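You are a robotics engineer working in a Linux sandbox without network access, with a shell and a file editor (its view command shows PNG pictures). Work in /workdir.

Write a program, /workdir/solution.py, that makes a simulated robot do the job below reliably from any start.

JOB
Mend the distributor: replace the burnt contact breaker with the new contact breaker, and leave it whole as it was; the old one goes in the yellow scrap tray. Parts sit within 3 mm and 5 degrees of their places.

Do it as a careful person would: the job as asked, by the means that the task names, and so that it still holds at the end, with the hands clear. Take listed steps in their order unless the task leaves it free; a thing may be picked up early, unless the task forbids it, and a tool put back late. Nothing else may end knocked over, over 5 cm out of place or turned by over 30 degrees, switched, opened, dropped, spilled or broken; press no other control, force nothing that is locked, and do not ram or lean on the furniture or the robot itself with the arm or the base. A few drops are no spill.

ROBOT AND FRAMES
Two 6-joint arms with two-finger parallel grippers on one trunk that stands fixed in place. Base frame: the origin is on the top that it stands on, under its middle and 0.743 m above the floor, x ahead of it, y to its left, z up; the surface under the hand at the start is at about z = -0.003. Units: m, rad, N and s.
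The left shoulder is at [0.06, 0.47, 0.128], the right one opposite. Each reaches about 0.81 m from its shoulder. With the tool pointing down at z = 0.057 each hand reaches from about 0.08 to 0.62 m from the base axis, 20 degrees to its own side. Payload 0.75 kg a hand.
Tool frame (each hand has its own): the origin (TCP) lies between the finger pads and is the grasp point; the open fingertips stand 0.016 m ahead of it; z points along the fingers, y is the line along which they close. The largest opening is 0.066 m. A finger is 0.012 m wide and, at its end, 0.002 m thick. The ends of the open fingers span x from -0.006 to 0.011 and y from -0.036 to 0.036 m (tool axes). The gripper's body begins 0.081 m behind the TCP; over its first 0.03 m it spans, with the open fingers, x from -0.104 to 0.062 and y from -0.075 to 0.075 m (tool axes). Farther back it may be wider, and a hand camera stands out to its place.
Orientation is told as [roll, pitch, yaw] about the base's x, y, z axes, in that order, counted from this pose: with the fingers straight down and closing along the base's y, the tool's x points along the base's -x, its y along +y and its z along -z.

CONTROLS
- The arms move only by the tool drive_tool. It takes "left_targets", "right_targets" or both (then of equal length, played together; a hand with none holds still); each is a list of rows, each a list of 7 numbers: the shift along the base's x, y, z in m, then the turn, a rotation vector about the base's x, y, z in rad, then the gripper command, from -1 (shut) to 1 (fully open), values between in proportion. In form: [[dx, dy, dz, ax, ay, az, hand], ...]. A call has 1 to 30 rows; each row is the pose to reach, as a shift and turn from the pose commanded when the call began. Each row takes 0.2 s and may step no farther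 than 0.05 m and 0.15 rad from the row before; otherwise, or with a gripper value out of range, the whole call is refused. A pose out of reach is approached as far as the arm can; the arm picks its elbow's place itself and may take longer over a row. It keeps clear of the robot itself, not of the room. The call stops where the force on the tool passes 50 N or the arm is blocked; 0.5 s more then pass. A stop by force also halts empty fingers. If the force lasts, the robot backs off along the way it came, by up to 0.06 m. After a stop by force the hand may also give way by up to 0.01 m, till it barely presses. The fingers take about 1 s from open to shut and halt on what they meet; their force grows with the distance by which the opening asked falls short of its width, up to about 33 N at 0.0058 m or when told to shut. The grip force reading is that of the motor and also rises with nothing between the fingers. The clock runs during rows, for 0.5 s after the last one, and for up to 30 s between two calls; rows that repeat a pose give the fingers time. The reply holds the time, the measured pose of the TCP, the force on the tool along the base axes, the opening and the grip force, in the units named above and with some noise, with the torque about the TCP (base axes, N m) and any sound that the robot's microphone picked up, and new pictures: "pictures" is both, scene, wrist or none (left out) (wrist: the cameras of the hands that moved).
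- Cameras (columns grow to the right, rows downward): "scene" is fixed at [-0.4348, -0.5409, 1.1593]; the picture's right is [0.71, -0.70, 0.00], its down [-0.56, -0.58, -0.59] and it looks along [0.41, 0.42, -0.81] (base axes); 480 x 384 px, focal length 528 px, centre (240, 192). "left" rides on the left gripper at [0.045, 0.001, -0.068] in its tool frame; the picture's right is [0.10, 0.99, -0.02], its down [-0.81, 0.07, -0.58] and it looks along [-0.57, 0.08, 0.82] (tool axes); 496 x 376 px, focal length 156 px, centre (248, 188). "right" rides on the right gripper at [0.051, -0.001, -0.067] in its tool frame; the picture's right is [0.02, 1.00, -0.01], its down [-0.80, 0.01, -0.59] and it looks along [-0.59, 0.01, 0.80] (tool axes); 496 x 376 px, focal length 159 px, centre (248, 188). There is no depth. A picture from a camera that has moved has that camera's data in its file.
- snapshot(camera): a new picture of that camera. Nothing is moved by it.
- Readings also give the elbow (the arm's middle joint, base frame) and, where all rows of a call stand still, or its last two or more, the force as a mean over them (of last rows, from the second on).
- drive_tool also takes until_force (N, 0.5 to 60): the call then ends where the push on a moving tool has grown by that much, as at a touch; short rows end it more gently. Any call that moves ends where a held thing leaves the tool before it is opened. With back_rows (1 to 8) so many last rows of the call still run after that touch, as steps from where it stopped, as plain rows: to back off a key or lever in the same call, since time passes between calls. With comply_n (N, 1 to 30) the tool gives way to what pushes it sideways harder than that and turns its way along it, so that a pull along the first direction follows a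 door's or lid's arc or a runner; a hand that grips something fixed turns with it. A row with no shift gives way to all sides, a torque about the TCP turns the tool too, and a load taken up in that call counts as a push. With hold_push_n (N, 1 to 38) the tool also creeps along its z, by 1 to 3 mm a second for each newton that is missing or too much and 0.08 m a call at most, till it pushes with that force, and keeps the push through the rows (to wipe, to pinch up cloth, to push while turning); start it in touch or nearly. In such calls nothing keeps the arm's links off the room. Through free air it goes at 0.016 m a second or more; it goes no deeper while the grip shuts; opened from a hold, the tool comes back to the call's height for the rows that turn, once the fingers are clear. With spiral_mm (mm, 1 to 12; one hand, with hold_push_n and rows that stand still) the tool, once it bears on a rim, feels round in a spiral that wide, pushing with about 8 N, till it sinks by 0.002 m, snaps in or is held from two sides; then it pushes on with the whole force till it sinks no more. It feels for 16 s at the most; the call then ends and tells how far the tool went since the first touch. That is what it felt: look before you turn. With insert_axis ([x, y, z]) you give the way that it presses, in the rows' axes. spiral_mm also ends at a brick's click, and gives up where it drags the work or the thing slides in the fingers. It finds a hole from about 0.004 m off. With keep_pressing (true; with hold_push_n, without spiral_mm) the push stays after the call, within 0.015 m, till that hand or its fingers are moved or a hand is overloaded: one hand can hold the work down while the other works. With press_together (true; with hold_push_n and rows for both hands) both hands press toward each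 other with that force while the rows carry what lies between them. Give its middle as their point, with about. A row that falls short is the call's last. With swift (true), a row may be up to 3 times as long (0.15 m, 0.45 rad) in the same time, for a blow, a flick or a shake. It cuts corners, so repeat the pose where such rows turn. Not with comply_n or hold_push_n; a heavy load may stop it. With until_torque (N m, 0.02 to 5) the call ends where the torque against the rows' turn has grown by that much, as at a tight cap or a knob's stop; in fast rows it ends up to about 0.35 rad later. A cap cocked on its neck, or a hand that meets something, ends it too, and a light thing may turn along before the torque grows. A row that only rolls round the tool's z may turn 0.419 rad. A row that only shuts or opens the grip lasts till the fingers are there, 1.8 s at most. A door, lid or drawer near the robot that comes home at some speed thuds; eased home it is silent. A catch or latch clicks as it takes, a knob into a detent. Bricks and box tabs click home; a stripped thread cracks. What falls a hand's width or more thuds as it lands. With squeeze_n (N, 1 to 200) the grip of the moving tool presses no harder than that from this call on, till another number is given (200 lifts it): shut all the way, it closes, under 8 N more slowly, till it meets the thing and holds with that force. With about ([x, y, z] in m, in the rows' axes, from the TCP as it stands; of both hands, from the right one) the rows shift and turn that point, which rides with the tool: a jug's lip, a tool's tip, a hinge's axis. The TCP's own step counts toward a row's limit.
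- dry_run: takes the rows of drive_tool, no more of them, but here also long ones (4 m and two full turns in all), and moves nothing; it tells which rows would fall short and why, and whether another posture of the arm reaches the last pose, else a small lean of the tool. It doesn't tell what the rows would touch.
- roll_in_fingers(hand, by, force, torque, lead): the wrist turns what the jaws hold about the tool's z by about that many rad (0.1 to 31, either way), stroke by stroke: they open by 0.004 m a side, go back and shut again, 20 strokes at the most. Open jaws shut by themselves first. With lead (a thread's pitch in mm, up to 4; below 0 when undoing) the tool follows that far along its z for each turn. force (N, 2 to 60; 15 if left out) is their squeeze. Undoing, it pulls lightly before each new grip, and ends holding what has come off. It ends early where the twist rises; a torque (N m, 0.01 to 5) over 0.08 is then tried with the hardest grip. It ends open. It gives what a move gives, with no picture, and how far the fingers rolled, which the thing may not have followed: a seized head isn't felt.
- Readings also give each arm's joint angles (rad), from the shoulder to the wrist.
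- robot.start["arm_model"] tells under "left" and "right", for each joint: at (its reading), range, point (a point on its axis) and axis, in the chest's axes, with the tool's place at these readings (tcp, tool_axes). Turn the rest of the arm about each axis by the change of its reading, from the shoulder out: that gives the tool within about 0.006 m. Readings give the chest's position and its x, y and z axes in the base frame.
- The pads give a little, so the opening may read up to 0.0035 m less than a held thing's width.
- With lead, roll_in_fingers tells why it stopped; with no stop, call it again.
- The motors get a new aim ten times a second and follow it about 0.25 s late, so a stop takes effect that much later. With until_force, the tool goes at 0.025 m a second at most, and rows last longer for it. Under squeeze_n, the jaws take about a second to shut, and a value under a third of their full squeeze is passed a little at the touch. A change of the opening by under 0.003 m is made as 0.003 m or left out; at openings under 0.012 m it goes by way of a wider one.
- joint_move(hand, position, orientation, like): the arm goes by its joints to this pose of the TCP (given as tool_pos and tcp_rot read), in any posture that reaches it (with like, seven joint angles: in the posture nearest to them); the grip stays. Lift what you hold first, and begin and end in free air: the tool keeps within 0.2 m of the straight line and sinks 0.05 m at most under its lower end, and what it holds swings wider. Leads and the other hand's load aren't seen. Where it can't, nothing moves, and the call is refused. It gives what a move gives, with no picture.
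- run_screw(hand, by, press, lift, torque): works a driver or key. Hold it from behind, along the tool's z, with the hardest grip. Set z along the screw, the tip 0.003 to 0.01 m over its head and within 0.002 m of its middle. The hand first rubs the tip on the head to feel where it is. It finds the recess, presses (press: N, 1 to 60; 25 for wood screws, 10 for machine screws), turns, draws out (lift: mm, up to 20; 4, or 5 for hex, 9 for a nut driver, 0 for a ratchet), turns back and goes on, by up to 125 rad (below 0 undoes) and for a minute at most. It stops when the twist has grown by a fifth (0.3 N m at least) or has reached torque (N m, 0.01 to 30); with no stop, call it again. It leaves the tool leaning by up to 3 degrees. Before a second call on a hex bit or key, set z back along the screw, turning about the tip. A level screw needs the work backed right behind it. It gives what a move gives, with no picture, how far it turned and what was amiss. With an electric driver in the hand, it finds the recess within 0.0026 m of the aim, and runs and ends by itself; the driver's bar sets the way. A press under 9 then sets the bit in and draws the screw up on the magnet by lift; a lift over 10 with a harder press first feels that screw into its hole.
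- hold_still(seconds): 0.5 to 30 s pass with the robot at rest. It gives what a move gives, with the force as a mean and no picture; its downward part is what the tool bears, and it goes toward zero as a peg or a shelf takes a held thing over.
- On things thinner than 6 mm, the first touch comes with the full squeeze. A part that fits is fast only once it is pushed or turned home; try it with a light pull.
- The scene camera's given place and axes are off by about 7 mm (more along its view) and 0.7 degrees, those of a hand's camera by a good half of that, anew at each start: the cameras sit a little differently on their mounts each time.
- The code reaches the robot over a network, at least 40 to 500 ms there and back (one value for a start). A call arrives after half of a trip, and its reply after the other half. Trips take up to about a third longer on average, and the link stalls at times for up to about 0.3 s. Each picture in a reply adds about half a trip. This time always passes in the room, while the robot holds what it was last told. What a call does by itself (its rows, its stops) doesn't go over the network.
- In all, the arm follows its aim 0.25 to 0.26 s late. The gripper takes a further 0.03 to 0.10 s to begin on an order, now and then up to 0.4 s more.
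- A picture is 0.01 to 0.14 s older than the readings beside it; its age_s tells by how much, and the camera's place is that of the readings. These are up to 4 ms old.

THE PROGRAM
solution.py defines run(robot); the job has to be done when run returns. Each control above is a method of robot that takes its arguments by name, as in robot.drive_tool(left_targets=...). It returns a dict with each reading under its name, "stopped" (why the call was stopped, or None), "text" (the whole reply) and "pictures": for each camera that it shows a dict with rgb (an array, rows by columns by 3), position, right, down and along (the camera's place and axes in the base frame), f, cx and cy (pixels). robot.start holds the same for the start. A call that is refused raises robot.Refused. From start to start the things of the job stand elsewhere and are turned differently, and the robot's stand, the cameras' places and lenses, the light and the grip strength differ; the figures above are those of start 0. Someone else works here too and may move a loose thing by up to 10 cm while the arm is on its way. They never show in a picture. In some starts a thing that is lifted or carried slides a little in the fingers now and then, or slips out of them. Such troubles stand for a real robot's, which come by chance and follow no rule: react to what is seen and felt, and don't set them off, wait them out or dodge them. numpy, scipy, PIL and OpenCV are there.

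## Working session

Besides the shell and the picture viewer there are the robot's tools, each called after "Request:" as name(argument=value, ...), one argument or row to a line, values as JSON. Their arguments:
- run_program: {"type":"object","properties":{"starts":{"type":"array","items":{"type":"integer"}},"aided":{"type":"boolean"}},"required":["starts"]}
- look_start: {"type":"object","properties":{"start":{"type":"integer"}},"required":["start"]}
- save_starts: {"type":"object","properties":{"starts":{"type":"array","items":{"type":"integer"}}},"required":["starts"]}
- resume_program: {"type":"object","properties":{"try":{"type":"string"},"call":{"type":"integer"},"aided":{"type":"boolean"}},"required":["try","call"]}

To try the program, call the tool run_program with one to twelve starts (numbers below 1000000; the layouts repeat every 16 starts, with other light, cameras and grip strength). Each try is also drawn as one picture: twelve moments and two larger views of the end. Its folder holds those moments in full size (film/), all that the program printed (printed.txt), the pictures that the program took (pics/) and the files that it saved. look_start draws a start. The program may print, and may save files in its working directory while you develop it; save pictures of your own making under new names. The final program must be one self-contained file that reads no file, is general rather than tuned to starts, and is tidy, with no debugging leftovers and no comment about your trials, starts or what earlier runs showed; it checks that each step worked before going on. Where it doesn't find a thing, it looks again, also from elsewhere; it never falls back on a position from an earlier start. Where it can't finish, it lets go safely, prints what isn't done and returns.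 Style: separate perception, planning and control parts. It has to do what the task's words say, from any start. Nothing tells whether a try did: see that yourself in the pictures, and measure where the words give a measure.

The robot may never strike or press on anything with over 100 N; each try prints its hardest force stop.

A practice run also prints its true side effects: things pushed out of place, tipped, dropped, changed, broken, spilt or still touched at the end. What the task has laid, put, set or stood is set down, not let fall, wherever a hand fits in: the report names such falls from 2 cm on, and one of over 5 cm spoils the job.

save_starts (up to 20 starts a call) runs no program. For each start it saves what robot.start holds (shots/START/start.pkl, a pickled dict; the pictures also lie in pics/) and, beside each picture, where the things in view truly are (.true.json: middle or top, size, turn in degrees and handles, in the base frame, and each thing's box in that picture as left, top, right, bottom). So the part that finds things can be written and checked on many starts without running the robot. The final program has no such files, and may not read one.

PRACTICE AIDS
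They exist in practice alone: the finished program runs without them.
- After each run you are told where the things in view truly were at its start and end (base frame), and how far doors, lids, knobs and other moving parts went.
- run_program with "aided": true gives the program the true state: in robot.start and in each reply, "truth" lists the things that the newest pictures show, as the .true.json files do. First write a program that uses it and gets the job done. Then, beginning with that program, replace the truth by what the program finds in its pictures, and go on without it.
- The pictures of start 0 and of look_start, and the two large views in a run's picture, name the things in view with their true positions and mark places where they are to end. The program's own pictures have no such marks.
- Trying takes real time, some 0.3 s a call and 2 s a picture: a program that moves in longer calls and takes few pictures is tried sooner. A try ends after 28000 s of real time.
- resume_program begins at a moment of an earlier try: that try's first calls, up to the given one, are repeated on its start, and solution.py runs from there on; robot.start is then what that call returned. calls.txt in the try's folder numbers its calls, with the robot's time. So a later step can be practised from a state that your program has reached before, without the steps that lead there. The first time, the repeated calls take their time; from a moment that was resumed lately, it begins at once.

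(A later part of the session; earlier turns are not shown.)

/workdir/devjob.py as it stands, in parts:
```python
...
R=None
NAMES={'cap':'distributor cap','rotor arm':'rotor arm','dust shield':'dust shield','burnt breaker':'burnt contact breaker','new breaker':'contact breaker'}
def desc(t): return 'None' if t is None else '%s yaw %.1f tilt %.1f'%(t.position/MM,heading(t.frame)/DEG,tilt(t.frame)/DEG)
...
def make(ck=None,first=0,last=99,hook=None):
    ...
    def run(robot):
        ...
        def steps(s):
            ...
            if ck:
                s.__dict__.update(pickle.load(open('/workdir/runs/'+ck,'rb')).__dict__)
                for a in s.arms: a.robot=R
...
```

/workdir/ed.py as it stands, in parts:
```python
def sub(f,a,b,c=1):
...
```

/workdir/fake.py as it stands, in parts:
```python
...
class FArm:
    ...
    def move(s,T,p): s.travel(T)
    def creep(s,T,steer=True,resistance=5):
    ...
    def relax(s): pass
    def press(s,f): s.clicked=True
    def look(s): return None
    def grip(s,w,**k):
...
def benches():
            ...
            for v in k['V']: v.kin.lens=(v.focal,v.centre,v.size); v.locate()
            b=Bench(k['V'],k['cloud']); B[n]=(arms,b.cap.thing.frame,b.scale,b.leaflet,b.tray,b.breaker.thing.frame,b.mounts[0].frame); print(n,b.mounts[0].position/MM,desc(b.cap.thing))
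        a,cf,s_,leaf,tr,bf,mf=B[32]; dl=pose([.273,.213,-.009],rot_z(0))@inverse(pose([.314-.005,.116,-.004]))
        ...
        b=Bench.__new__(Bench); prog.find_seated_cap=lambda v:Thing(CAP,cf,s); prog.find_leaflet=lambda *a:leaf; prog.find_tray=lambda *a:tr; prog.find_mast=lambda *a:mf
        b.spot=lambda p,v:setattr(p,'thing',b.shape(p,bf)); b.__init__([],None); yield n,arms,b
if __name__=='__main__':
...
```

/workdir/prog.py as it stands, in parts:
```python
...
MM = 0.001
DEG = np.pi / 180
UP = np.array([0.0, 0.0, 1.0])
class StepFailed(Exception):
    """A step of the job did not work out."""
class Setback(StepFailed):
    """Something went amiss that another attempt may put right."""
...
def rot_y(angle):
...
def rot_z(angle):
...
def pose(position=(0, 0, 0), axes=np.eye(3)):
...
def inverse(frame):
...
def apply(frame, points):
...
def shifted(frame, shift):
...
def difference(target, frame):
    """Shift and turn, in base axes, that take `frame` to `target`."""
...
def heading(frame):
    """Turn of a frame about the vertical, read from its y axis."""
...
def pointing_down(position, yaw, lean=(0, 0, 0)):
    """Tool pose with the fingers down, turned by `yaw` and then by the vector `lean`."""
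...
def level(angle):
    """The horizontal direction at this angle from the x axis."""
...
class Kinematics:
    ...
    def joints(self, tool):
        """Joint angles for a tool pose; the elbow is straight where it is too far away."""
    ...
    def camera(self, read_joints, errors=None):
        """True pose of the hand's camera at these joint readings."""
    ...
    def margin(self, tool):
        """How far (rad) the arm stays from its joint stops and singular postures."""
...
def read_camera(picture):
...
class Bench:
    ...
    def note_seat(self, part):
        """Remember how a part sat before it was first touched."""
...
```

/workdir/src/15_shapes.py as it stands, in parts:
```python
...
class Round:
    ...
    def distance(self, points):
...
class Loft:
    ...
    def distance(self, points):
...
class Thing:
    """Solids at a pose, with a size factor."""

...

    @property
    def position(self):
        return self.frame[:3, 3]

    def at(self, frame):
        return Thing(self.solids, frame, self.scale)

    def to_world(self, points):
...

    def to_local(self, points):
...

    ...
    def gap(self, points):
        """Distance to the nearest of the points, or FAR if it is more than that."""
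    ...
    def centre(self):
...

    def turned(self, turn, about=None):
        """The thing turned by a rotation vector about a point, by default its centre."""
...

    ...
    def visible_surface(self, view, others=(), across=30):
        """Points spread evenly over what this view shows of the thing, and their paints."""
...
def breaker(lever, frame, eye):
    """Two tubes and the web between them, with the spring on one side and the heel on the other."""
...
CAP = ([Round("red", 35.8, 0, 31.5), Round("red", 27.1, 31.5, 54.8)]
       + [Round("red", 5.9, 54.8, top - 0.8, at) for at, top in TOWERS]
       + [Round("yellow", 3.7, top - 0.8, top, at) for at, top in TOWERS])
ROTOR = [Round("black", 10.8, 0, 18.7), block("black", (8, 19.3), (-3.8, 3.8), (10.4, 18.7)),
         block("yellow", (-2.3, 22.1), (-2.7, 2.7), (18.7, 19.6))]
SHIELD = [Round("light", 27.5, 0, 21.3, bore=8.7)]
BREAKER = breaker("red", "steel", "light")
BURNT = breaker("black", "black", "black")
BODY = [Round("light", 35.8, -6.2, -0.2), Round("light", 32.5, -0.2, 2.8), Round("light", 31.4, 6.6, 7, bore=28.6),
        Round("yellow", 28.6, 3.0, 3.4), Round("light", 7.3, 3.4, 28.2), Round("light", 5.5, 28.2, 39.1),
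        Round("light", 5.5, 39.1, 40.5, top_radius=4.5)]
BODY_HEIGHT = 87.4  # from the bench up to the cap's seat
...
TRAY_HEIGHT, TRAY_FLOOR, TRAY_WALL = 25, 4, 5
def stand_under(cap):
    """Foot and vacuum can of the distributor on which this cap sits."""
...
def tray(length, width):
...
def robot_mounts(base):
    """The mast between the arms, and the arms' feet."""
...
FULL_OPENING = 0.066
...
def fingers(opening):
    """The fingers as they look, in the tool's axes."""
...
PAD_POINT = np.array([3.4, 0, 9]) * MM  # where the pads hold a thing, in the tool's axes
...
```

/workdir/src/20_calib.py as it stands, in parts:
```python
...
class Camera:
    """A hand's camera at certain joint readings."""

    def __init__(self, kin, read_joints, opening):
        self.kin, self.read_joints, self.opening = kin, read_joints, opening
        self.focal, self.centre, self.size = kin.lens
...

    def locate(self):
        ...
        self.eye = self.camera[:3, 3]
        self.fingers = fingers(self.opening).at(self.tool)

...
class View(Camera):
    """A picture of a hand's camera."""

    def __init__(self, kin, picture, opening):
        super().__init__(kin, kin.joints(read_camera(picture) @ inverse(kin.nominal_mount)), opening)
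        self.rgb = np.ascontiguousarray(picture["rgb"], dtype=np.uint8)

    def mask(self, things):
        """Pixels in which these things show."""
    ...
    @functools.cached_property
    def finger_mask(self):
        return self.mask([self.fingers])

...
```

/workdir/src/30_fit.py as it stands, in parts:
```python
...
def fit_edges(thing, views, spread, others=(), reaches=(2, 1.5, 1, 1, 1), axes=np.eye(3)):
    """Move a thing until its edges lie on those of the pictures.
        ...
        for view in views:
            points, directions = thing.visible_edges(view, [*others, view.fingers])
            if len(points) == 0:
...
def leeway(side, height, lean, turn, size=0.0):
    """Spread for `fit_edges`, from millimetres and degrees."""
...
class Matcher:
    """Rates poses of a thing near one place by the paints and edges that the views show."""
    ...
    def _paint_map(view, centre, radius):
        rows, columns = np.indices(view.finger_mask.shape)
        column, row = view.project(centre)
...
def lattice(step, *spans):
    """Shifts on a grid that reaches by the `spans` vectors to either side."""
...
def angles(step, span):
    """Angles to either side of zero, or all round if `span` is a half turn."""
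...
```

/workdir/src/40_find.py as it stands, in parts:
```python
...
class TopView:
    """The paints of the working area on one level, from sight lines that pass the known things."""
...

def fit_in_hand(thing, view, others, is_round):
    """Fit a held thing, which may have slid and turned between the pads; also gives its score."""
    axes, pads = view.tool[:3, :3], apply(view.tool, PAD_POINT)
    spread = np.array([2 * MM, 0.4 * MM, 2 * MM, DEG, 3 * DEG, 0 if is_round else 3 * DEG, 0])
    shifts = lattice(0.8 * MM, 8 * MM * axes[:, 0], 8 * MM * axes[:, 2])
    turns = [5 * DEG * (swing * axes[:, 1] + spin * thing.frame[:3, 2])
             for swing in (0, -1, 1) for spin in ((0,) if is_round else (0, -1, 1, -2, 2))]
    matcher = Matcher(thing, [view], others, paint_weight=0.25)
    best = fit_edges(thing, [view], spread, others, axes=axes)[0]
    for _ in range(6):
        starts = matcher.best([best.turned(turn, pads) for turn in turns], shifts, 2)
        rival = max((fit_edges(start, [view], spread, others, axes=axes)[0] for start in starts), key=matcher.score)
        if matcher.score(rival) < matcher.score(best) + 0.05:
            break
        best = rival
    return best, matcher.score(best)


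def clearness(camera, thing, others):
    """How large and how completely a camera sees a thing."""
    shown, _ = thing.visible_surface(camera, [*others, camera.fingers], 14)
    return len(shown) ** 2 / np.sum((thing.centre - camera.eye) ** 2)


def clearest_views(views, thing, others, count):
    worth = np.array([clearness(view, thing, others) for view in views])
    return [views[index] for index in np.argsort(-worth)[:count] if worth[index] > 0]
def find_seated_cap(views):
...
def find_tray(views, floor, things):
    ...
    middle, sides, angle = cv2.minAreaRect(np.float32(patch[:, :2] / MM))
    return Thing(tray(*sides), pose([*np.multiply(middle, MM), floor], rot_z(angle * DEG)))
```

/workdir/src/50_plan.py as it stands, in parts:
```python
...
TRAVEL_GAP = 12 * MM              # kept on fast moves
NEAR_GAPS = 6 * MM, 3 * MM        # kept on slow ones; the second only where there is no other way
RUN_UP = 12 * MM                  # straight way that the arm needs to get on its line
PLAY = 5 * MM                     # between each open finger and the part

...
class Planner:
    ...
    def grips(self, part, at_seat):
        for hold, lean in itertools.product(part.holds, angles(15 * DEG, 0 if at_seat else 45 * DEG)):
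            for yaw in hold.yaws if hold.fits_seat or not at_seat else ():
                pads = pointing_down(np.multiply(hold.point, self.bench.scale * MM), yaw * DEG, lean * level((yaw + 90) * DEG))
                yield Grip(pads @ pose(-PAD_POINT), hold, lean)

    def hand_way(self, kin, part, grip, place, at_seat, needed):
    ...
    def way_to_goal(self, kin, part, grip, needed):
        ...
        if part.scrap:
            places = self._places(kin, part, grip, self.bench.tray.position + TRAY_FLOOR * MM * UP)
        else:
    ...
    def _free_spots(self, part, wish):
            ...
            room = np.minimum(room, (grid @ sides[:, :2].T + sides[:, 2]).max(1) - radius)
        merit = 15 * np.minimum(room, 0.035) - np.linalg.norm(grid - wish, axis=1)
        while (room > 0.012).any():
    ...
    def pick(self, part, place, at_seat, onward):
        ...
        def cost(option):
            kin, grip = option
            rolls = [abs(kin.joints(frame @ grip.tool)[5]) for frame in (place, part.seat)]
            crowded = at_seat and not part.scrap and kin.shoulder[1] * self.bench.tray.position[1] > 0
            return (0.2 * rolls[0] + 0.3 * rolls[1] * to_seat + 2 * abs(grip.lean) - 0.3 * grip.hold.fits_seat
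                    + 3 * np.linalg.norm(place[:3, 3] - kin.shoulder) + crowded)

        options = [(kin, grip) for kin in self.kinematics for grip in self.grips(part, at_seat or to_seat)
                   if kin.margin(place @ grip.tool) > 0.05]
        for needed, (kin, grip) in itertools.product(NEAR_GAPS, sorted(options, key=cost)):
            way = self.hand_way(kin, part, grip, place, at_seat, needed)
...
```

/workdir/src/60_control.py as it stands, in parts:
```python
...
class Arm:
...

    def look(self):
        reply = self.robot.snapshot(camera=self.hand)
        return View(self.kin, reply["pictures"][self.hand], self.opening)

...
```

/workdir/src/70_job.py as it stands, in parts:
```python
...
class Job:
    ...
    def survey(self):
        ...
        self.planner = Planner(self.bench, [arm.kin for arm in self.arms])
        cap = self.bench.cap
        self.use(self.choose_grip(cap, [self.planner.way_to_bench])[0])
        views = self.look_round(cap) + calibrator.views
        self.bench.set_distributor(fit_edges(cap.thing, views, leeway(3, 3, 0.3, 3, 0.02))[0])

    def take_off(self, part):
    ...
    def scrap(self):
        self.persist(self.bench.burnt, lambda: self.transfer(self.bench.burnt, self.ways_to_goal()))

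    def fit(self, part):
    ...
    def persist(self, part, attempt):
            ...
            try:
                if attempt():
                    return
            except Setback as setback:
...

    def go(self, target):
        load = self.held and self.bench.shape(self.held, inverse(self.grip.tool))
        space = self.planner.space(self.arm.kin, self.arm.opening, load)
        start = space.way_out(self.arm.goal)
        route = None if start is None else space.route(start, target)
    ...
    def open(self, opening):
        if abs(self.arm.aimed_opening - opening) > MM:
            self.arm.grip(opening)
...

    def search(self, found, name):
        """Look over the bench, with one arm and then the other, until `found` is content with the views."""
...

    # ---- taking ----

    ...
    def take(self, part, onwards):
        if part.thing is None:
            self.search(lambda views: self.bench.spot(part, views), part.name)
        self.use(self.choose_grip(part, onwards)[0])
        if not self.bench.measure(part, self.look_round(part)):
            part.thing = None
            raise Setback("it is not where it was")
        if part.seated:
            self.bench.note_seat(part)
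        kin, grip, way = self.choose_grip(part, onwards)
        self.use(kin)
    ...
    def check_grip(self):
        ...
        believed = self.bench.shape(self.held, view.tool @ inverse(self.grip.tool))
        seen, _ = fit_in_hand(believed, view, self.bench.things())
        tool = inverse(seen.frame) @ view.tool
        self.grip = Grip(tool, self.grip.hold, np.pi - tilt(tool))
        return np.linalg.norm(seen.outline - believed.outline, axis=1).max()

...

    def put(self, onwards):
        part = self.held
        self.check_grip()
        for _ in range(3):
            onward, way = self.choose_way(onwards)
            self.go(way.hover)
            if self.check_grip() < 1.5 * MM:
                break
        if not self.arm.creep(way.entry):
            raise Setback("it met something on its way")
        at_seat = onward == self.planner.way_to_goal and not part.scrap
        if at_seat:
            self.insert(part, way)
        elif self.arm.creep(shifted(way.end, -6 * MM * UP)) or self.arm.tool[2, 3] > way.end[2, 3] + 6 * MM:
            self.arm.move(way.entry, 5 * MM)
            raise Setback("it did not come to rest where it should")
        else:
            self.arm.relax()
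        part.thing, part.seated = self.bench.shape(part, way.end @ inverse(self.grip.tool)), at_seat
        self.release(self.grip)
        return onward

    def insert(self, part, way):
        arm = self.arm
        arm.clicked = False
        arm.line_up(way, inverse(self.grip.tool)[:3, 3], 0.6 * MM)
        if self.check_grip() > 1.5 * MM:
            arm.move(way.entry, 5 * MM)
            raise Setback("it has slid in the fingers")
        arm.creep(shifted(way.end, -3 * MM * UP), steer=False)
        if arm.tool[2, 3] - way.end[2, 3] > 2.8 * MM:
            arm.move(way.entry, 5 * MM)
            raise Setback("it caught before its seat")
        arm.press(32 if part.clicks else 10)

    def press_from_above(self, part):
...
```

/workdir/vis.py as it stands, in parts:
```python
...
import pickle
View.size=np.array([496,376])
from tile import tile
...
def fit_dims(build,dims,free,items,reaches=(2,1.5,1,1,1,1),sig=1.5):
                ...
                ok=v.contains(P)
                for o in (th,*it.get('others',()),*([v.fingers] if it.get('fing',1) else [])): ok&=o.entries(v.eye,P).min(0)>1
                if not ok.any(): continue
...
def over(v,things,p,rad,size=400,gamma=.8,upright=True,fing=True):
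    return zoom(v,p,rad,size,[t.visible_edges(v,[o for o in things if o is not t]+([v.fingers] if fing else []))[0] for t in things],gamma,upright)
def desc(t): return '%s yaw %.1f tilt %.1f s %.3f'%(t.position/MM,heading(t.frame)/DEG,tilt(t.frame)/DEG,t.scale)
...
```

```bash
cd /workdir && python - <<'E'
from ed import sub
s=open('src/40_find.py').read()
a=s.index('def fit_in_hand'); b=s.index('def clearness')
s=s[:a]+'''def fit_in_hand(thing, view, others, is_round):
    """Fit a held thing, which may have slid and turned between the pads; also gives its score."""
    axes, pads = view.tool[:3, :3], apply(view.tool, PAD_POINT)
    shifts = lattice(0.8 * MM, 8 * MM * axes[:, 0], 8 * MM * axes[:, 2])
    turns = [5 * DEG * (swing * axes[:, 1] + spin * thing.frame[:3, 2])
             for swing in (0, -1, 1) for spin in ((0,) if is_round else (0, -1, 1, -2, 2))]
    matcher = Matcher(thing, [view], others, paint_weight=0.25)

    def fitted(start, swing):
        spread = np.r_[np.array([0.7, 0.4, 0.5]) * MM, np.array([swing, swing, 0 if is_round else 2]) * DEG, 0]
        return fit_edges(start, [view], spread, others, axes=axes)[0]

    def merit(fit):
        return matcher.score(fit) - 0.02 * fit.offset_from(thing) / MM

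    best = fitted(thing, 0.3)
    for _ in range(6):
        starts = matcher.best([best.turned(turn, pads) for turn in turns], shifts, 3)
        rival = max((fitted(start, 1.0) for start in starts), key=merit)
        if merit(rival) < merit(best) + 0.05:
            break
        best = rival
    return best, matcher.score(best)


'''+s[b:]
s=s.replace('''    return Thing(tray(*sides), pose([*np.multiply(middle, MM), floor], rot_z(angle * DEG)))''','''    rough = Thing(tray(*sides), pose([*np.multiply(middle, MM), floor], rot_z(angle * DEG)))
    return fit_edges(rough, clearest_views(views, rough, things, 6), leeway(3, 0, 0, 3, 0.03), things, (3, 2, 1.5, 1))[0]''')
s=s.replace('view.fingers]','*view.hand]').replace('camera.fingers]','*camera.hand]')
open('src/40_find.py','w').write(s)
for f in ('30_fit.py','45_bench.py'):
    s=open('src/'+f).read().replace('view.fingers]','*view.hand]').replace('finger_mask','hand_mask'); open('src/'+f,'w').write(s)
sub('15_shapes.py','''    def turned(self, turn, about=None):''','''    def offset_from(self, other):
        """How far any of its points lies from that of the same thing at another pose."""
        return np.linalg.norm(self.outline - other.outline, axis=1).max()

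    def turned(self, turn, about=None):''')
sub('20_calib.py','''    """A hand's camera at certain joint readings."""

    def __init__(self, kin, read_joints, opening):
        self.kin, self.read_joints, self.opening = kin, read_joints, opening''','''    """A hand's camera at certain joint readings; what the hand holds is given in the tool's axes."""

    def __init__(self, kin, read_joints, opening, load=None):
        self.kin, self.read_joints, self.opening, self.load = kin, read_joints, opening, load''')
sub('20_calib.py','''        self.fingers = fingers(self.opening).at(self.tool)''','''        self.hand = [thing.at(self.tool @ thing.frame) for thing in (fingers(self.opening), self.load) if thing]''')
sub('20_calib.py','''    def __init__(self, kin, picture, opening):
        super().__init__(kin, kin.joints(read_camera(picture) @ inverse(kin.nominal_mount)), opening)''','''    def __init__(self, kin, picture, opening, load=None):
        super().__init__(kin, kin.joints(read_camera(picture) @ inverse(kin.nominal_mount)), opening, load)''')
sub('20_calib.py','''    def finger_mask(self):
        return self.mask([self.fingers])''','''    def hand_mask(self):
        return self.mask(self.hand)''')
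sub('20_calib.py','view.finger_mask','view.hand_mask')
sub('60_control.py','''    def look(self):
        reply = self.robot.snapshot(camera=self.hand)
        return View(self.kin, reply["pictures"][self.hand], self.opening)''','''    def look(self, load=None):
        reply = self.robot.snapshot(camera=self.hand)
        return View(self.kin, reply["pictures"][self.hand], self.opening, load)''')
E
cat > src/45_bench.py <<'E'
# ======================================================================================
# Perception: what is where
# ======================================================================================

Hold = collections.namedtuple("Hold", "point width yaws skew fits_seat")  # millimetres and degrees


@dataclasses.dataclass(eq=False)
class Part:
    """A loose thing: what is known of its kind, in millimetres, and where it is."""

    name: str
    solids: list
    period: float            # turn after which it looks the same; 0 if it is round
    holds: list = ()
    home: tuple = (0, 0, 0)  # its seat, from that of the cap
    gate: float = 0          # height over the seat at which it has to be lined up
    lift: float = 0          # height over the seat at which it is free
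    depot: tuple = ()        # where it is best parked: metres ahead and to the side
    clicks: bool = False
    scrap: bool = False
    squeeze: float = 200     # newtons
    seated: bool = True
    seat: np.ndarray = None
    thing: Thing = None      # None while it is held or lost


def parts_list():
    all_round = range(0, 360, 15)
    cap_hold, shield_hold = Hold((0, 0, 41), 54.2, all_round, 0, True), Hold((0, 0, 14), 55, all_round, 0, True)
    rotor_hold = Hold((0, 0, 9), 21.6, (0, 15, 30, 150, 165, 180, 195, 210, 330, 345), 0, True)
    breaker_holds = [Hold((-0.7, 0, 10), 25.4, (90, 270), 10, True), Hold((-8, 0, 10), 11.4, (0, 180), 10, False),
                     Hold((0, 0, 10), 11.6, (0, 180), 10, False), Hold((8.6, -0.7, 10), 10.2, (0, 180), 10, False)]
    breaker_facts = 2 * np.pi, breaker_holds, (0.7, -14.2, 3.4), 12, 12, (0.10, 0.16)
    return [Part("cap", CAP, np.pi / 2, [cap_hold], (0, 0, 0), 10, 52, (0.21, 0.29), clicks=True),
            Part("rotor arm", ROTOR, 2 * np.pi, [rotor_hold], (0, 0, 28.1), 15, 15, (0.18, 0.17), clicks=True),
            Part("dust shield", SHIELD, 0, [shield_hold], (0, 0, 3.4), 8, 41, (0.06, 0.27), squeeze=15),
            Part("burnt breaker", BURNT, *breaker_facts, scrap=True),
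            Part("new breaker", BREAKER, *breaker_facts, seated=False),
            Part("scrap tray", [], np.pi, seated=False)]


class Bench:
    """What is known of the things on the bench."""

    RECOGNISED = 1.0  # least score of a fit that is believed

    def __init__(self, views, cloud):
        self.survey = views
        self.parts = self.cap, self.rotor, self.shield, self.burnt, self.breaker, self.tray = parts_list()
        self.untouched = [part for part in self.parts if part.seated]
        self.barred_spots = []
        self.set_distributor(find_seated_cap(views))
        self.leaflet = find_leaflet(cloud, self.floor)
        self.mounts = robot_mounts(find_mast(views, [self.cap.thing, *self.stand]))
        self.spot(self.tray, views)
        self.spot(self.breaker, views)

    def set_distributor(self, cap):
        """Place the distributor and all that it holds under its cap."""
        self.scale = cap.scale
        self.floor = cap.position[2] - BODY_HEIGHT * cap.scale * MM
        self.body, self.stand = Thing(BODY, cap.frame, cap.scale), stand_under(cap)
        for part in self.parts:
            part.seat = pose(cap.to_world(part.home), cap.frame[:3, :3])
            if part.seated:
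                part.thing = self.shape(part, part.seat)

    def shape(self, part, frame):
        return Thing(part.solids, frame, self.scale)

    def things(self, but=None, with_bowl=True):
        """All things except one part; without the bowl, also except the distributor's top and what sits there."""
        parts = [part.thing for part in self.parts if part is not but and (with_bowl or not part.seated)]
        things = [*self.mounts, *self.stand, self.leaflet, self.body if with_bowl else None, *parts]
        return [thing for thing in things if thing]

    def spot(self, part, views):
        """Search the whole bench for a part."""
        others = self.things(part)
        if part is self.tray:
            part.thing = find_tray(views, self.floor, [thing for thing in others if thing is not self.burnt.thing])
            return part.thing is not None
        shape = self.shape(part, pose())
        top_view = TopView(views, self.floor + 1.5 * shape.centre[2], others)
        fits = [(None, self.RECOGNISED)]
        for spot in top_view.spots(part.solids[0].paint, part.solids[0].radii[0] * MM, 4):
            guess = shape.at(pose([*spot[:2], self.floor]))
            near = clearest_views(views, guess, others, 5)
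            if near:
                fits.append(settle(turns_of(guess, part.period / 2), near, others, 14 * MM, 2 * MM))
        part.thing, _ = max(fits, key=lambda fit: fit[1])
        part.seated = False
        return part.thing is not None

    def measure(self, part, views):
        """Fit a part to close views of where it is believed to be; it is lost if it is not there."""
        if part is self.cap and part in self.untouched:
            self.set_distributor(fit_edges(part.thing, views + self.survey, leeway(3, 3, 0.3, 3, 0.02))[0])
        if part.seated:
            guesses, shift, rise = turns_of(part.thing, part.period / 2, about=self.body.position), 2 * MM, MM
        else:
            guesses, shift, rise = turns_of(part.thing, part.period / 2), 12 * MM, 2 * MM
        thing, score = settle(guesses, views, self.things(part), shift, rise)
        part.thing = thing if score > self.RECOGNISED else None
        if part.thing and part in self.untouched:
            self._note_seat(part)
        return part.thing is not None

    def _note_seat(self, part):
        """Remember how a part sat before it was first touched."""
        self.untouched.remove(part)
        if part is self.burnt:  # its pins stand square to the body, which is measured better
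            squares = turns_of(self.shape(part, part.seat), np.pi, np.pi / 2, self.body.position)
            square = min(squares, key=part.thing.offset_from)
            part.thing = square if square.offset_from(part.thing) < 4 * MM else part.thing
            self.breaker.seat = part.thing.frame
        part.seat = part.thing.frame

    def has_moved(self, part, view):
        """Whether this view shows that a part is not where it was."""
        others = self.things(part)
        if len(part.thing.visible_surface(view, [*others, *view.hand])[0]) < 0.5 * len(part.thing.visible_surface(view)[0]) + 1:
            return False
        thing, score = settle(turns_of(part.thing, min(part.period, 15 * DEG)), [view], others, 6 * MM, 0)
        return score < self.RECOGNISED or thing.offset_from(part.thing) > (10 if part is self.tray else 3.5) * MM

    def is_in_tray(self, part):
        place, (low, high) = self.tray.thing.to_local(part.thing.centre), self.tray.thing.bounds
        return bool(np.all((low + TRAY_WALL < place) & (place < high - TRAY_WALL)))


E
python - <<'E'
import sys; sys.path.insert(0,'/workdir')
from ed import sub
sub('50_plan.py','NEAR_GAPS = 6 * MM, 3 * MM        # kept on slow ones; the second only where there is no other way','NEAR_GAPS = 6 * MM, 3 * MM, 1.5 * MM  # kept on slow ones; the lesser only where there is no other way')
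sub('50_plan.py','PLAY = 5 * MM ','PLAY = 4 * MM ')
sub('50_plan.py','''        for hold, lean in itertools.product(part.holds, angles(15 * DEG, 0 if at_seat else 45 * DEG)):
            for yaw in hold.yaws if hold.fits_seat or not at_seat else ():
                pads = pointing_down(np.multiply(hold.point, self.bench.scale * MM), yaw * DEG, lean * level((yaw + 90) * DEG))
                yield Grip(pads @ pose(-PAD_POINT), hold, lean)
''','''        """Grips on a part, each with a measure of how awkward it is."""
        for hold in (hold for hold in part.holds if hold.fits_seat or not at_seat):
            skews, leans = ([0], [0]) if at_seat else (angles(10 * DEG, hold.skew * DEG), angles(10 * DEG, 50 * DEG))
            for yaw, skew, lean in itertools.product(np.multiply(hold.yaws, DEG), skews, leans):
                pads = pointing_down(np.multiply(hold.point, self.bench.scale * MM), yaw + skew) @ pose(axes=rot_y(lean))
                yield Grip(pads @ pose(-PAD_POINT), hold, lean), 1.5 * abs(lean) + 2 * abs(skew) - 0.3 * hold.fits_seat
''')
sub('50_plan.py','self.bench.tray.position + TRAY_FLOOR','self.bench.tray.thing.position + TRAY_FLOOR')
sub('50_plan.py','''            kin, grip = option
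            rolls = [abs(kin.joints(frame @ grip.tool)[5]) for frame in (place, part.seat)]
            crowded = at_seat and not part.scrap and kin.shoulder[1] * self.bench.tray.position[1] > 0
            return (0.2 * rolls[0] + 0.3 * rolls[1] * to_seat + 2 * abs(grip.lean) - 0.3 * grip.hold.fits_seat
                    + 3 * np.linalg.norm(place[:3, 3] - kin.shoulder) + crowded)

        options = [(kin, grip) for kin in self.kinematics for grip in self.grips(part, at_seat or to_seat)
                   if kin.margin(place @ grip.tool) > 0.05]
        for needed, (kin, grip) in itertools.product(NEAR_GAPS, sorted(options, key=cost)):''','''            kin, grip, awkward = option
            rolls = [abs(kin.joints(frame @ grip.tool)[5]) for frame in (place, part.seat)]
            crowded = at_seat and not part.scrap and kin.shoulder[1] * self.bench.tray.thing.position[1] > 0
            behind_shaft = (at_seat or to_seat) and grip.tool[:2, 0] @ part.home[:2] < -1
            return (0.2 * rolls[0] + 0.3 * rolls[1] * to_seat + 3 * np.linalg.norm(place[:3, 3] - kin.shoulder)
                    + awkward + crowded + behind_shaft)

        options = [(kin, grip, awkward) for kin in self.kinematics for grip, awkward in self.grips(part, at_seat or to_seat)
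                   if kin.margin(place @ grip.tool) > 0.05]
        for needed, (kin, grip, _) in itertools.product(NEAR_GAPS, sorted(options, key=cost)):''')
sub('50_plan.py','''        merit = 15 *''','''        for spot in self.bench.barred_spots:
            room[np.linalg.norm(grid - spot[:2], axis=1) < 2 * radius] = 0
        merit = 15 *''')
sub('70_job.py','''        cap = self.bench.cap
        self.use(self.choose_grip(cap, [self.planner.way_to_bench])[0])
        views = self.look_round(cap) + calibrator.views
        self.bench.set_distributor(fit_edges(cap.thing, views, leeway(3, 3, 0.3, 3, 0.02))[0])
''','')
sub('70_job.py','''        self.persist(self.bench.burnt, lambda: self.transfer(self.bench.burnt, self.ways_to_goal()))
''','''        burnt = self.bench.burnt
        self.persist(burnt, lambda: self.transfer(burnt, self.ways_to_goal()) and self.lies_in_tray(burnt))
''')
sub('70_job.py','''            try:
                if attempt():''','''            try:
                self.find_lost_parts()
                if attempt():''')
sub('70_job.py','''    def go(self, target):
        load = self.held and self.bench.shape(self.held, inverse(self.grip.tool))
        space = self.planner.space(self.arm.kin, self.arm.opening, load)
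''','''    @property
    def load(self):
        return self.held and self.bench.shape(self.held, inverse(self.grip.tool))

    def go(self, target):
        space = self.planner.space(self.arm.kin, self.arm.opening, self.load)
''')
s=open('/workdir/src/70_job.py').read()
a=s.index('    def search('); b=s.index('    # ---- taking')
s=s[:a]+'''    def find_lost_parts(self):
        for part in reversed(self.bench.parts):
            if part.thing is None and part is not self.held:
                self.search(part)

    def search(self, part):
        """Look over the bench, with one arm and then the other, until the part is found."""
        views = []
        for arm in 2 * ([self.arm] if self.held else sorted(self.arms, key=lambda arm: arm is not self.arm)):
            self.use(arm.kin)
            space = self.planner.space(arm.kin, FULL_OPENING, self.load)
            for tool in survey_poses(arm.side):
                if tool[2, 3] > 0.18 and space.gap(tool) >= TRAVEL_GAP:
                    self.go(tool)
                    self.open(FULL_OPENING)
                    views.append(arm.look(self.load))
            if self.bench.spot(part, views):
                return
        raise StepFailed(f"the {part.name} is nowhere to be seen")

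    def inspect(self, part):
        """Measure a part from close by; gives the views."""
        views = self.look_round(part)
        if not self.bench.measure(part, views):
            raise Setback("it is not where it should be")
        return views

    def check_tray(self, views):
        if any(self.bench.has_moved(self.bench.tray, view) for view in views):
            self.bench.tray.thing = None
            raise Setback("the tray has been moved")

    def lies_in_tray(self, part):
        self.check_tray(self.inspect(part)[-1:])
        return self.bench.is_in_tray(part)

    def sits_right(self, part):
        views = self.inspect(part)
        part.thing, _ = fit_edges(part.thing, views, leeway(2, 3, 4, 3 if part.period else 0), self.bench.things(part))
        miss = difference(part.thing.frame, part.seat)
        return np.hypot(*miss[:2]) < 2.2 * MM and abs(miss[2]) < 1.5 * MM and np.linalg.norm(miss[3:]) < 4 * DEG

'''+s[b:]
open('/workdir/src/70_job.py','w').write(s)
sub('70_job.py','''        if part.thing is None:
            self.search(lambda views: self.bench.spot(part, views), part.name)
        self.use(self.choose_grip(part, onwards)[0])
        if not self.bench.measure(part, self.look_round(part)):
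            part.thing = None
            raise Setback("it is not where it was")
        if part.seated:
            self.bench.note_seat(part)
''','''        self.use(self.choose_grip(part, onwards)[0])
        self.inspect(part)
''')
sub('70_job.py','''        if abs(self.arm.aimed_opening - opening) > MM:''','''        if self.held is None and abs(self.arm.aimed_opening - opening) > MM:''')
sub('70_job.py','''        seen, _ = fit_in_hand(believed, view, self.bench.things())''','''        seen, _ = fit_in_hand(believed, view, self.bench.things(), is_round=not self.held.period)''')
sub('70_job.py','''        return np.linalg.norm(seen.outline - believed.outline, axis=1).max()''','''        return seen.offset_from(believed)''')
s=open('/workdir/src/70_job.py').read()
a=s.index('    def put('); b=s.index('    def insert')
s=s[:a]+'''    def put(self, onwards):
        part = self.held
        self.check_grip()
        onward, way = self.choose_way(onwards)
        into_tray = part.scrap and onward == self.planner.way_to_goal
        if into_tray:
            self.go(shifted(way.hover, 0.04 * UP))
            self.check_tray([self.arm.look(self.load)])
        for _ in range(3):
            self.go(way.hover)
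            slid = self.check_grip()
            onward, way = self.choose_way(onwards)
            if slid < 1.5 * MM and distance(way.hover, self.arm.goal) < 5 * MM:
                break
        else:
            self.go(way.hover)
        if not self.arm.creep(way.entry):
            raise Setback("it met something on its way")
        at_seat = onward == self.planner.way_to_goal and not part.scrap
        if at_seat:
            self.insert(part, way)
        else:
            self.set_down(way)
        part.thing, part.seated = self.bench.shape(part, way.end @ inverse(self.grip.tool)), at_seat
        self.release(self.grip)
        return onward

    def set_down(self, way):
        if self.arm.creep(shifted(way.end, -14 * MM * UP)) or self.arm.tool[2, 3] > way.end[2, 3] + 7 * MM:
            self.bench.barred_spots.append(way.end[:3, 3])
            self.arm.move(way.entry, 5 * MM)
            raise Setback("it did not come to rest where it should")
        self.arm.relax()

'''+s[b:]
open('/workdir/src/70_job.py','w').write(s)
sub('/workdir/vis.py','[v.fingers] if it','v.hand if it'); sub('/workdir/vis.py','[v.fingers] if fing','v.hand if fing'); sub('/workdir/vis.py','View.size=np.array([496,376])','View.size=np.array([496,376]); View.load=None')
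sub('/workdir/fake.py','b.tray,b.breaker','b.tray.thing,b.breaker')
sub('/workdir/fake.py',"b.spot=lambda p,v:setattr(p,'thing',b.shape(p,bf))","b.spot=lambda p,v:setattr(p,'thing',tr if p is b.tray else b.shape(p,bf))")
sub('/workdir/fake.py',"def look(s): return None","def look(s,load=None): return None")
sub('/workdir/devjob.py',"'new breaker':'contact breaker'}","'new breaker':'contact breaker','scrap tray':'scrap tray'}")
E
cd /workdir; python build.py; rm benches.pkl; python - <<'E'
from fake import *
S={n:k['truth'] for n,a,k in surveys()}
for n,a,b in benches():
    if n in S: t=S[n]['scrap tray']; u=S[n]['contact breaker']; print(n,desc(b.tray.thing),np.ptp(b.tray.thing.bounds,axis=0)*b.tray.thing.scale,t['centre'],t['size'],t['yaw'],'| %.1f'%(heading(b.breaker.thing.frame)/DEG),u['yaw'])
E
```

```text
32 [-5.47  0.18 -1.11] [108.70  64.76  83.26] yaw -89.4 tilt 0.0 s 1.004
33 [ 6.28 -0.53  1.18] [153.98  25.69  90.47] yaw -90.6 tilt 0.0 s 1.094
34 [ 0.24  1.01 -1.31] [137.47  80.81  89.40] yaw -85.7 tilt 0.0 s 1.094
35 [ 0.70  2.92 -0.63] [121.65 -25.77  91.94] yaw -89.7 tilt 0.0 s 1.070
36 [-2.29  0.41 -0.16] [110.70  23.60 102.84] yaw -91.5 tilt 0.0 s 1.158
37 [4.86 1.47 1.24] [140.00  12.67 100.01] yaw -86.3 tilt 0.0 s 1.147
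38 [3.58 1.21 0.28] [144.26  59.34  97.18] yaw -89.8 tilt 0.0 s 1.124
39 [0.29 2.01 1.01] [96.64 56.36 90.01] yaw -91.3 tilt 0.0 s 1.068
40 [-1.57 -0.22 -0.13] [128.80  78.70  86.53] yaw -89.7 tilt 0.0 s 1.084
41 [1.49 1.15 0.25] [113.18  74.68  86.33] yaw -94.2 tilt 0.0 s 1.018
42 [-6.38  0.92 -0.01] [109.94  26.32  86.42] yaw -90.7 tilt 0.0 s 1.026
43 [ 7.33 -0.28  0.08] [128.53  75.46  83.57] yaw -88.5 tilt 0.0 s 1.051
45 [-3.15  0.22  1.08] [139.17  70.94  83.86] yaw -94.9 tilt 0.0 s 1.030
46 [ 2.25  1.97 -0.08] [126.64  39.66  85.59] yaw -92.4 tilt 0.0 s 1.027
47 [ 3.91 -1.52  1.39] [102.13  64.29  91.09] yaw -83.6 tilt 0.0 s 1.023
32 [ 142.44 -218.34   -4.46] yaw 81.9 tilt 0.0 s 0.989 [112.20  87.78  25.72] [0.147, -0.219, 0.01] [0.111, 0.088, 0.026] -98.0 | -173.9 -175.0
33 [ 185.64 -249.41   -5.14] yaw 76.6 tilt 0.0 s 0.990 [124.28  96.84  25.74] [0.179, -0.251, 0.007] [0.121, 0.094, 0.027] -103.0 | 69.2 69.0
34 [ 156.71 -192.02   -6.19] yaw 80.1 tilt 0.0 s 0.986 [122.66  91.48  25.63] [0.157, -0.193, 0.007] [0.12, 0.09, 0.027] -99.0 | 133.5 135.0
35 [ 162.92 -281.74   -1.56] yaw 82.5 tilt 0.0 s 0.994 [130.24  92.72  25.84] [0.166, -0.285, 0.01] [0.129, 0.09, 0.024] -95.0 | -133.1 -134.0
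36 [  34.61 -206.28    1.59] yaw 13.5 tilt 0.0 s 0.983 [ 94.37 115.82  25.55] [0.036, -0.207, 0.012] [0.116, 0.094, 0.024] -77.0 | 52.4 55.0
37 [ 198.84 -259.31   -0.25] yaw 87.3 tilt 0.0 s 0.989 [124.22  85.94  25.71] [0.193, -0.262, 0.012] [0.124, 0.085, 0.027] -93.0 | 28.3 27.0
38 [ 145.64 -216.79   -1.05] yaw -0.1 tilt 0.0 s 1.000 [ 89.96 119.95  25.99] [0.139, -0.22, 0.01] [0.12, 0.09, 0.025] -91.0 | 2.8 3.0
39 [ 128.62 -110.67   -3.34] yaw 85.9 tilt 0.0 s 0.987 [ 88.91 117.81  25.67] [0.131, -0.111, 0.007] [0.118, 0.088, 0.026] -3.0 | -115.1 -116.0
40 [ 160.42 -169.51   -8.22] yaw 83.3 tilt 0.0 s 0.992 [126.90  96.61  25.78] [0.162, -0.17, 0.003] [0.129, 0.097, 0.025] -97.0 | 102.2 101.0
41 [  62.40 -127.19   -2.66] yaw 87.4 tilt 0.0 s 0.987 [ 99.39 124.05  25.66] [0.06, -0.13, 0.008] [0.125, 0.097, 0.025] 177.0 | -148.6 -152.0
42 [ 132.35 -240.19   -3.29] yaw 87.6 tilt 0.0 s 0.976 [119.05  96.42  25.37] [0.134, -0.244, 0.009] [0.118, 0.096, 0.025] -94.0 | 138.9 138.0
43 [ 167.54 -193.32   -8.31] yaw 88.2 tilt 0.0 s 0.988 [126.04  89.57  25.70] [0.162, -0.193, 0.003] [0.128, 0.089, 0.024] -92.0 | 45.1 46.0
45 [  84.70 -172.64   -6.18] yaw 9.8 tilt 0.0 s 0.994 [115.73  96.44  25.85] [0.087, -0.174, 0.004] [0.116, 0.096, 0.025] 10.0 | -19.3 -20.0
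46 [ 151.39 -236.80   -4.20] yaw 77.3 tilt 0.0 s 0.994 [124.39  88.82  25.84] [0.154, -0.236, 0.007] [0.124, 0.09, 0.024] -102.0 | 110.6 112.0
47 [  81.63 -166.75    1.65] yaw 6.6 tilt 0.0 s 0.996 [112.81  87.08  25.89] [0.076, -0.168, 0.011] [0.114, 0.085, 0.024] -174.0 | 106.3 105.0
```

```bash
cd /workdir && (timeout 550 python fake.py 32 33 34 35 36 37 39 40 > /tmp/a.txt 2>&1 & timeout 550 python fake.py 38 41 42 43 44 45 46 47 > /tmp/b.txt 2>&1; wait); cat /tmp/a.txt /tmp/b.txt | cut -c1-520
```

```text
32 15s fast 4.7 m in 53, slow 0.74 cap[l w54 l0 r6 h16]>(127,257 r-1 h0) >(127,257 r-1 h0) rot[l w22 l0 r6 h0]>(154,172 r-1 h8) >(154,172 r-1 h8) dus[l w55 l0 r6 h0]>(27,267 r-1 h0) >(27,267 r-1 h0) bur[r w25 l0 r85 h16]>(143,-215 r-0 h0) >(143,-215 r-0 h0) new[r w25 l-10 r5 h0]>(93,65 r-98 h16) >(93,65 r-98 h16) FAILED fit the new breaker: there is no free way for the right arm
33 18s fast 8.8 m in 104, slow 1.17 cap[l w54 l0 r-2 h16]>(181,272 r-1 h0) >(181,272 r-1 h0) rot[l w22 l0 r-2 h0]>(180,173 r-0 h0) >(180,173 r-0 h0) dus[l w55 l0 r-2 h0]>(60,267 r-1 h0) >(60,267 r-1 h0) bur[r w25 l0 r81 h8]>(187,-246 r-1 h0) >(187,-246 r-1 h0) new[r w25 l0 r-60 h0]>(142,26 r81 h16) >(142,26 r81 h16) dus[l w55 l0 r-1 h0]>(155,22 r-2 h8) >(155,22 r-2 h8) rot[l w22 l0 r-0 h0]>(155,22 r-2 h0) >(155,22 r-2 h0) cap[l w54 l0 r-1 h16]>(155,22 r-2 h8) >(155,22 r-2 h8) 
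34 18s fast 4.9 m in 54, slow 0.73 cap[l w54 l0 r7 h16]>(191,272 r-1 h0) >(191,272 r-1 h0) rot[l w22 l0 r7 h0]>(104,228 r-1 h8) >(104,228 r-1 h8) dus[l w55 l0 r7 h0]>(40,272 r-1 h0) >(40,272 r-1 h0) bur[r w25 l0 r79 h8]>(158,-189 r-0 h0) >(158,-189 r-0 h0) new[r w25 l0 r-126 h0]>(125,80 r79 h16) >(125,80 r79 h16) FAILED fit the new breaker: there is no free way for the right arm
35 16s fast 9.7 m in 104, slow 1.11 cap[l w54 l0 r7 h0]>(119,272 r-1 h0) >(119,272 r-1 h0) rot[l w22 l0 r7 h0]>(139,173 r-1 h0) >(139,173 r-1 h0) dus[l w55 l0 r7 h0]>(19,242 r-1 h0) >(19,242 r-1 h0) bur[r w25 l0 r83 h8]>(165,-279 r-1 h0) >(165,-279 r-1 h0) new[r w25 l0 r139 h0]>(110,-26 r83 h16) >(110,-26 r83 h16) dus[l w55 l0 r-1 h0]>(122,-29 r7 h8) >(122,-29 r7 h8) rot[l w22 l0 r-1 h0]>(122,-29 r7 h0) >(122,-29 r7 h0) cap[l w54 l0 r-1 h0]>(122,-29 r7 h8) >(122,-29 r7 h8) 
36 22s fast 9.1 m in 109, slow 1.34 cap[l w54 l0 r-7 h0]>(163,267 r-1 h0) >(163,267 r-1 h0) rot[l w22 l0 r-7 h0]>(166,173 r-0 h0) >(166,173 r-0 h0) dus[l w55 l0 r-7 h0]>(52,267 r-1 h0) >(52,267 r-1 h0) bur[r w25 l0 r87 h8]>(34,-203 r-0 h0) >(34,-203 r-0 h0) new[l w25 l40 r57 h0]>(87,178 r46 h0) >(87,178 r46 h0) new[l w25 l0 r126 h0]>(98,24 r-84 h16) >(98,24 r-84 h16) dus[l w55 l0 r-1 h0]>(111,20 r-7 h8) >(111,20 r-7 h8) rot[l w22 l0 r-0 h0]>(111,20 r-7 h0) >(111,20 r-7 h0) cap[l w54 l0 r-1 h0]>(111,20 r-7 h8) >(111
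37 18s fast 9.5 m in 108, slow 1.23 cap[l w54 l0 r6 h16]>(173,272 r-1 h0) >(173,272 r-1 h0) rot[l w22 l0 r6 h0]>(179,173 r-1 h0) >(179,173 r-1 h0) dus[l w55 l0 r6 h0]>(62,267 r-1 h0) >(62,267 r-1 h0) bur[r w25 l0 r78 h8]>(201,-256 r-1 h0) >(201,-256 r-1 h0) new[r w25 l0 r-48 h16]>(127,12 r78 h16) >(127,12 r78 h16) dus[l w55 l0 r-1 h0]>(140,9 r6 h8) >(140,9 r6 h8) rot[l w22 l0 r-1 h0]>(140,9 r6 h0) >(140,9 r6 h0) cap[l w54 l0 r-1 h16]>(140,9 r6 h8) >(140,9 r6 h8) 
Traceback (most recent call last):
  File "/workdir/fake.py", line 58, in <module>
    for name,st in j.steps()[1:]: st()
                                  ~~^^
  File "/workdir/prog.py", line 1592, in scrap
    self.persist(burnt, lambda: self.transfer(burnt, self.ways_to_goal()) and self.lies_in_tray(burnt))
    ~~~~~~~~~~~~^^^^^^^^^^^^^^^^^^^^^^^^^^^^^^^^^^^^^^^^^^^^^^^^^^^^^^^^^^^^^^^^^^^^^^^^^^^^^^^^^^^^^^^
  File "/workdir/prog.py", line 1604, in persist
    if attempt():
       ~~~~~~~^^
  File "/workdir/prog.py", line 1592, in <lambda>
    self.persist(burnt, lambda: self.transfer(burnt, self.ways_to_goal()) and self.lies_in_tray(burnt))
                                ~~~~~~~~~~~~~^^^^^^^^^^^^^^^^^^^^^^^^^^^^
  File "/workdir/prog.py", line 1615, in transfer
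    return self.put(onwards) == onwards[0]
           ~~~~~~~~^^^^^^^^^
  File "/workdir/prog.py", line 1783, in put
    self.go(shifted(way.hover, 0.04 * UP))
    ~~~~~~~^^^^^^^^^^^^^^^^^^^^^^^^^^^^^^^
  File "/workdir/prog.py", line 1644, in go
    self.arm.travel(tool)
    ~~~~~~~~~~~~~~~^^^^^^
  File "/workdir/fake.py", line 8, in travel
    def travel(s,T): assert s.kin.margin(T)>0; s.dist+=np.linalg.norm(difference(T,s.goal)[:3]); s.goal=T; s.n+=1
                            ^^^^^^^^^^^^^^^^^
AssertionError
38 36s fast 10.0 m in 115, slow 1.35 cap[l w54 l0 r-4 h16]>(182,272 r-1 h0) >(182,272 r-1 h0) rot[l w22 l0 r-4 h0]>(198,180 r90 h0) >(198,180 r90 h0) dus[l w55 l0 r-4 h0]>(61,267 r-1 h0) >(61,267 r-1 h0) bur[r w25 l0 r82 h8]>(147,-214 r-0 h0) >(147,-214 r-0 h0) new[l w25 l-30 r-50 h8]>(91,176 r90 h0) >(91,176 r90 h0) new[l w25 l0 r37 h8]>(125,59 r99 h16) >(125,59 r99 h16) dus[l w55 l0 r-1 h0]>(145,56 r-4 h8) >(145,56 r-4 h8) rot[l w22 l0 r90 h0]>(145,56 r-4 h0) >(145,56 r-4 h0) cap[l w54 l0 r-1 h16]>(145,56 r-4 h8)
41 22s fast 9.6 m in 112, slow 1.31 cap[l w54 l0 r-3 h16]>(178,272 r-1 h0) >(178,272 r-1 h0) rot[l w22 l0 r-3 h0]>(107,216 r45 h0) >(107,216 r45 h0) dus[l w55 l0 r-3 h0]>(58,272 r-1 h0) >(58,272 r-1 h0) bur[r w25 l0 r90 h16]>(62,-124 r-0 h0) >(62,-124 r-0 h0) new[l w25 l-20 r1 h0]>(40,180 r5 h0) >(40,180 r5 h0) new[l w25 l0 r-8 h0]>(102,75 r-80 h16) >(102,75 r-80 h16) dus[l w55 l0 r-1 h0]>(114,71 r-3 h8) >(114,71 r-3 h8) rot[l w22 l0 r45 h0]>(114,71 r-3 h0) >(114,71 r-3 h0) cap[l w54 l0 r-1 h16]>(114,71 r-3 h8) >(1
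42 17s fast 9.3 m in 105, slow 1.15 cap[l w54 l0 r7 h16]>(214,272 r-1 h0) >(214,272 r-1 h0) rot[l w22 l0 r7 h0]>(179,172 r-1 h0) >(179,172 r-1 h0) dus[l w55 l0 r7 h0]>(58,267 r-1 h0) >(58,267 r-1 h0) bur[r w25 l0 r86 h8]>(133,-237 r-0 h0) >(133,-237 r-0 h0) new[r w25 l0 r-151 h0]>(99,26 r86 h16) >(99,26 r86 h16) dus[l w55 l0 r-1 h0]>(110,23 r7 h8) >(110,23 r7 h8) rot[l w22 l0 r-1 h0]>(110,23 r7 h0) >(110,23 r7 h0) cap[l w54 l0 r-1 h16]>(110,23 r7 h8) >(110,23 r7 h8) 
43 18s fast 8.2 m in 107, slow 1.19 cap[l w54 l0 r-7 h16]>(149,272 r-1 h0) >(149,272 r-1 h0) rot[l w22 l0 r-7 h0]>(88,206 r45 h0) >(88,206 r45 h0) dus[l w55 l0 r-7 h0]>(44,267 r-1 h0) >(44,267 r-1 h0) bur[r w25 l0 r83 h8]>(169,-190 r-0 h0) >(169,-190 r-0 h0) new[r w25 l0 r129 h0]>(110,75 r-97 h16) >(110,75 r-97 h16) dus[l w55 l0 r-1 h0]>(129,72 r-7 h8) >(129,72 r-7 h8) rot[l w22 l0 r45 h0]>(129,72 r-7 h0) >(129,72 r-7 h0) cap[l w54 l0 r-1 h16]>(129,72 r-7 h8) >(129,72 r-7 h8) 
45 21s fast 9.2 m in 109, slow 1.20 cap[l w54 l0 r1 h16]>(204,272 r-1 h0) >(204,272 r-1 h0) rot[l w22 l0 r1 h0]>(203,180 r90 h0) >(203,180 r90 h0) dus[l w55 l0 r1 h0]>(58,267 r-1 h0) >(58,267 r-1 h0) bur[r w25 l0 r88 h16]>(85,-169 r-0 h0) >(85,-169 r-0 h0) new[r w25 l0 r17 h0]>(128,72 r88 h16) >(128,72 r88 h16) dus[l w55 l0 r-1 h0]>(140,68 r1 h8) >(140,68 r1 h8) rot[l w22 l0 r90 h0]>(140,68 r1 h0) >(140,68 r1 h0) cap[l w54 l0 r-1 h16]>(140,68 r1 h8) >(140,68 r1 h8) 
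46 19s fast 8.9 m in 106, slow 1.18 cap[l w54 l0 r-4 h16]>(168,277 r-1 h0) >(168,277 r-1 h0) rot[l w22 l0 r-4 h0]>(171,173 r-0 h0) >(171,173 r-0 h0) dus[l w55 l0 r-4 h0]>(58,267 r-1 h0) >(58,267 r-1 h0) bur[r w25 l0 r86 h16]>(153,-234 r-0 h0) >(153,-234 r-0 h0) new[r w25 l10 r57 h0]>(107,40 r-88 h24) >(107,40 r-88 h24) dus[l w55 l0 r-1 h0]>(127,36 r-4 h8) >(127,36 r-4 h8) rot[l w22 l0 r-0 h0]>(127,36 r-4 h0) >(127,36 r-4 h0) cap[l w54 l0 r-1 h16]>(127,36 r-4 h8) >(127,36 r-4 h8) 
47 16s fast 8.9 m in 107, slow 1.18 cap[l w54 l0 r-1 h16]>(133,277 r-1 h0) >(133,277 r-1 h0) rot[l w22 l0 r-1 h0]>(154,187 r-1 h0) >(154,187 r-1 h0) dus[l w55 l0 r-1 h0]>(33,257 r-1 h0) >(33,257 r-1 h0) bur[r w25 l0 r80 h16]>(82,-163 r-0 h0) >(82,-163 r-0 h0) new[l w25 l0 r80 h0]>(91,63 r-92 h16) >(91,63 r-92 h16) dus[l w55 l0 r-1 h0]>(103,61 r-1 h8) >(103,61 r-1 h8) rot[l w22 l0 r-1 h0]>(103,61 r-1 h0) >(103,61 r-1 h0) cap[l w54 l0 r-1 h16]>(103,61 r-1 h8) >(103,61 r-1 h8) 
44 32s fast 10.3 m in 122, slow 1.29 cap[l w54 l0 r0 h16]>(98,257 r-1 h0) >(98,257 r-1 h0) rot[l w22 l0 r0 h0]>(124,177 r-1 h0) >(124,177 r-1 h0) dus[l w55 l0 r0 h0]>(18,192 r-1 h0) >(18,192 r-1 h0) bur[r w25 l0 r86 h8]>(77,-182 r-0 h0) >(77,-182 r-0 h0) new[l w10 l10 r-14 h0]>(10,276 r-18 h0) >(10,276 r-18 h0) new[l w25 l0 r-106 h0]>(72,65 r-91 h16) >(72,65 r-91 h16) dus[l w55 l0 r-1 h0]>(83,63 r0 h8) >(83,63 r0 h8) rot[l w22 l0 r-1 h0]>(83,63 r0 h0) >(83,63 r0 h0) cap[l w54 l0 r-1 h16]>(83,63 r0 h8) >(83,63 r0 h8
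```

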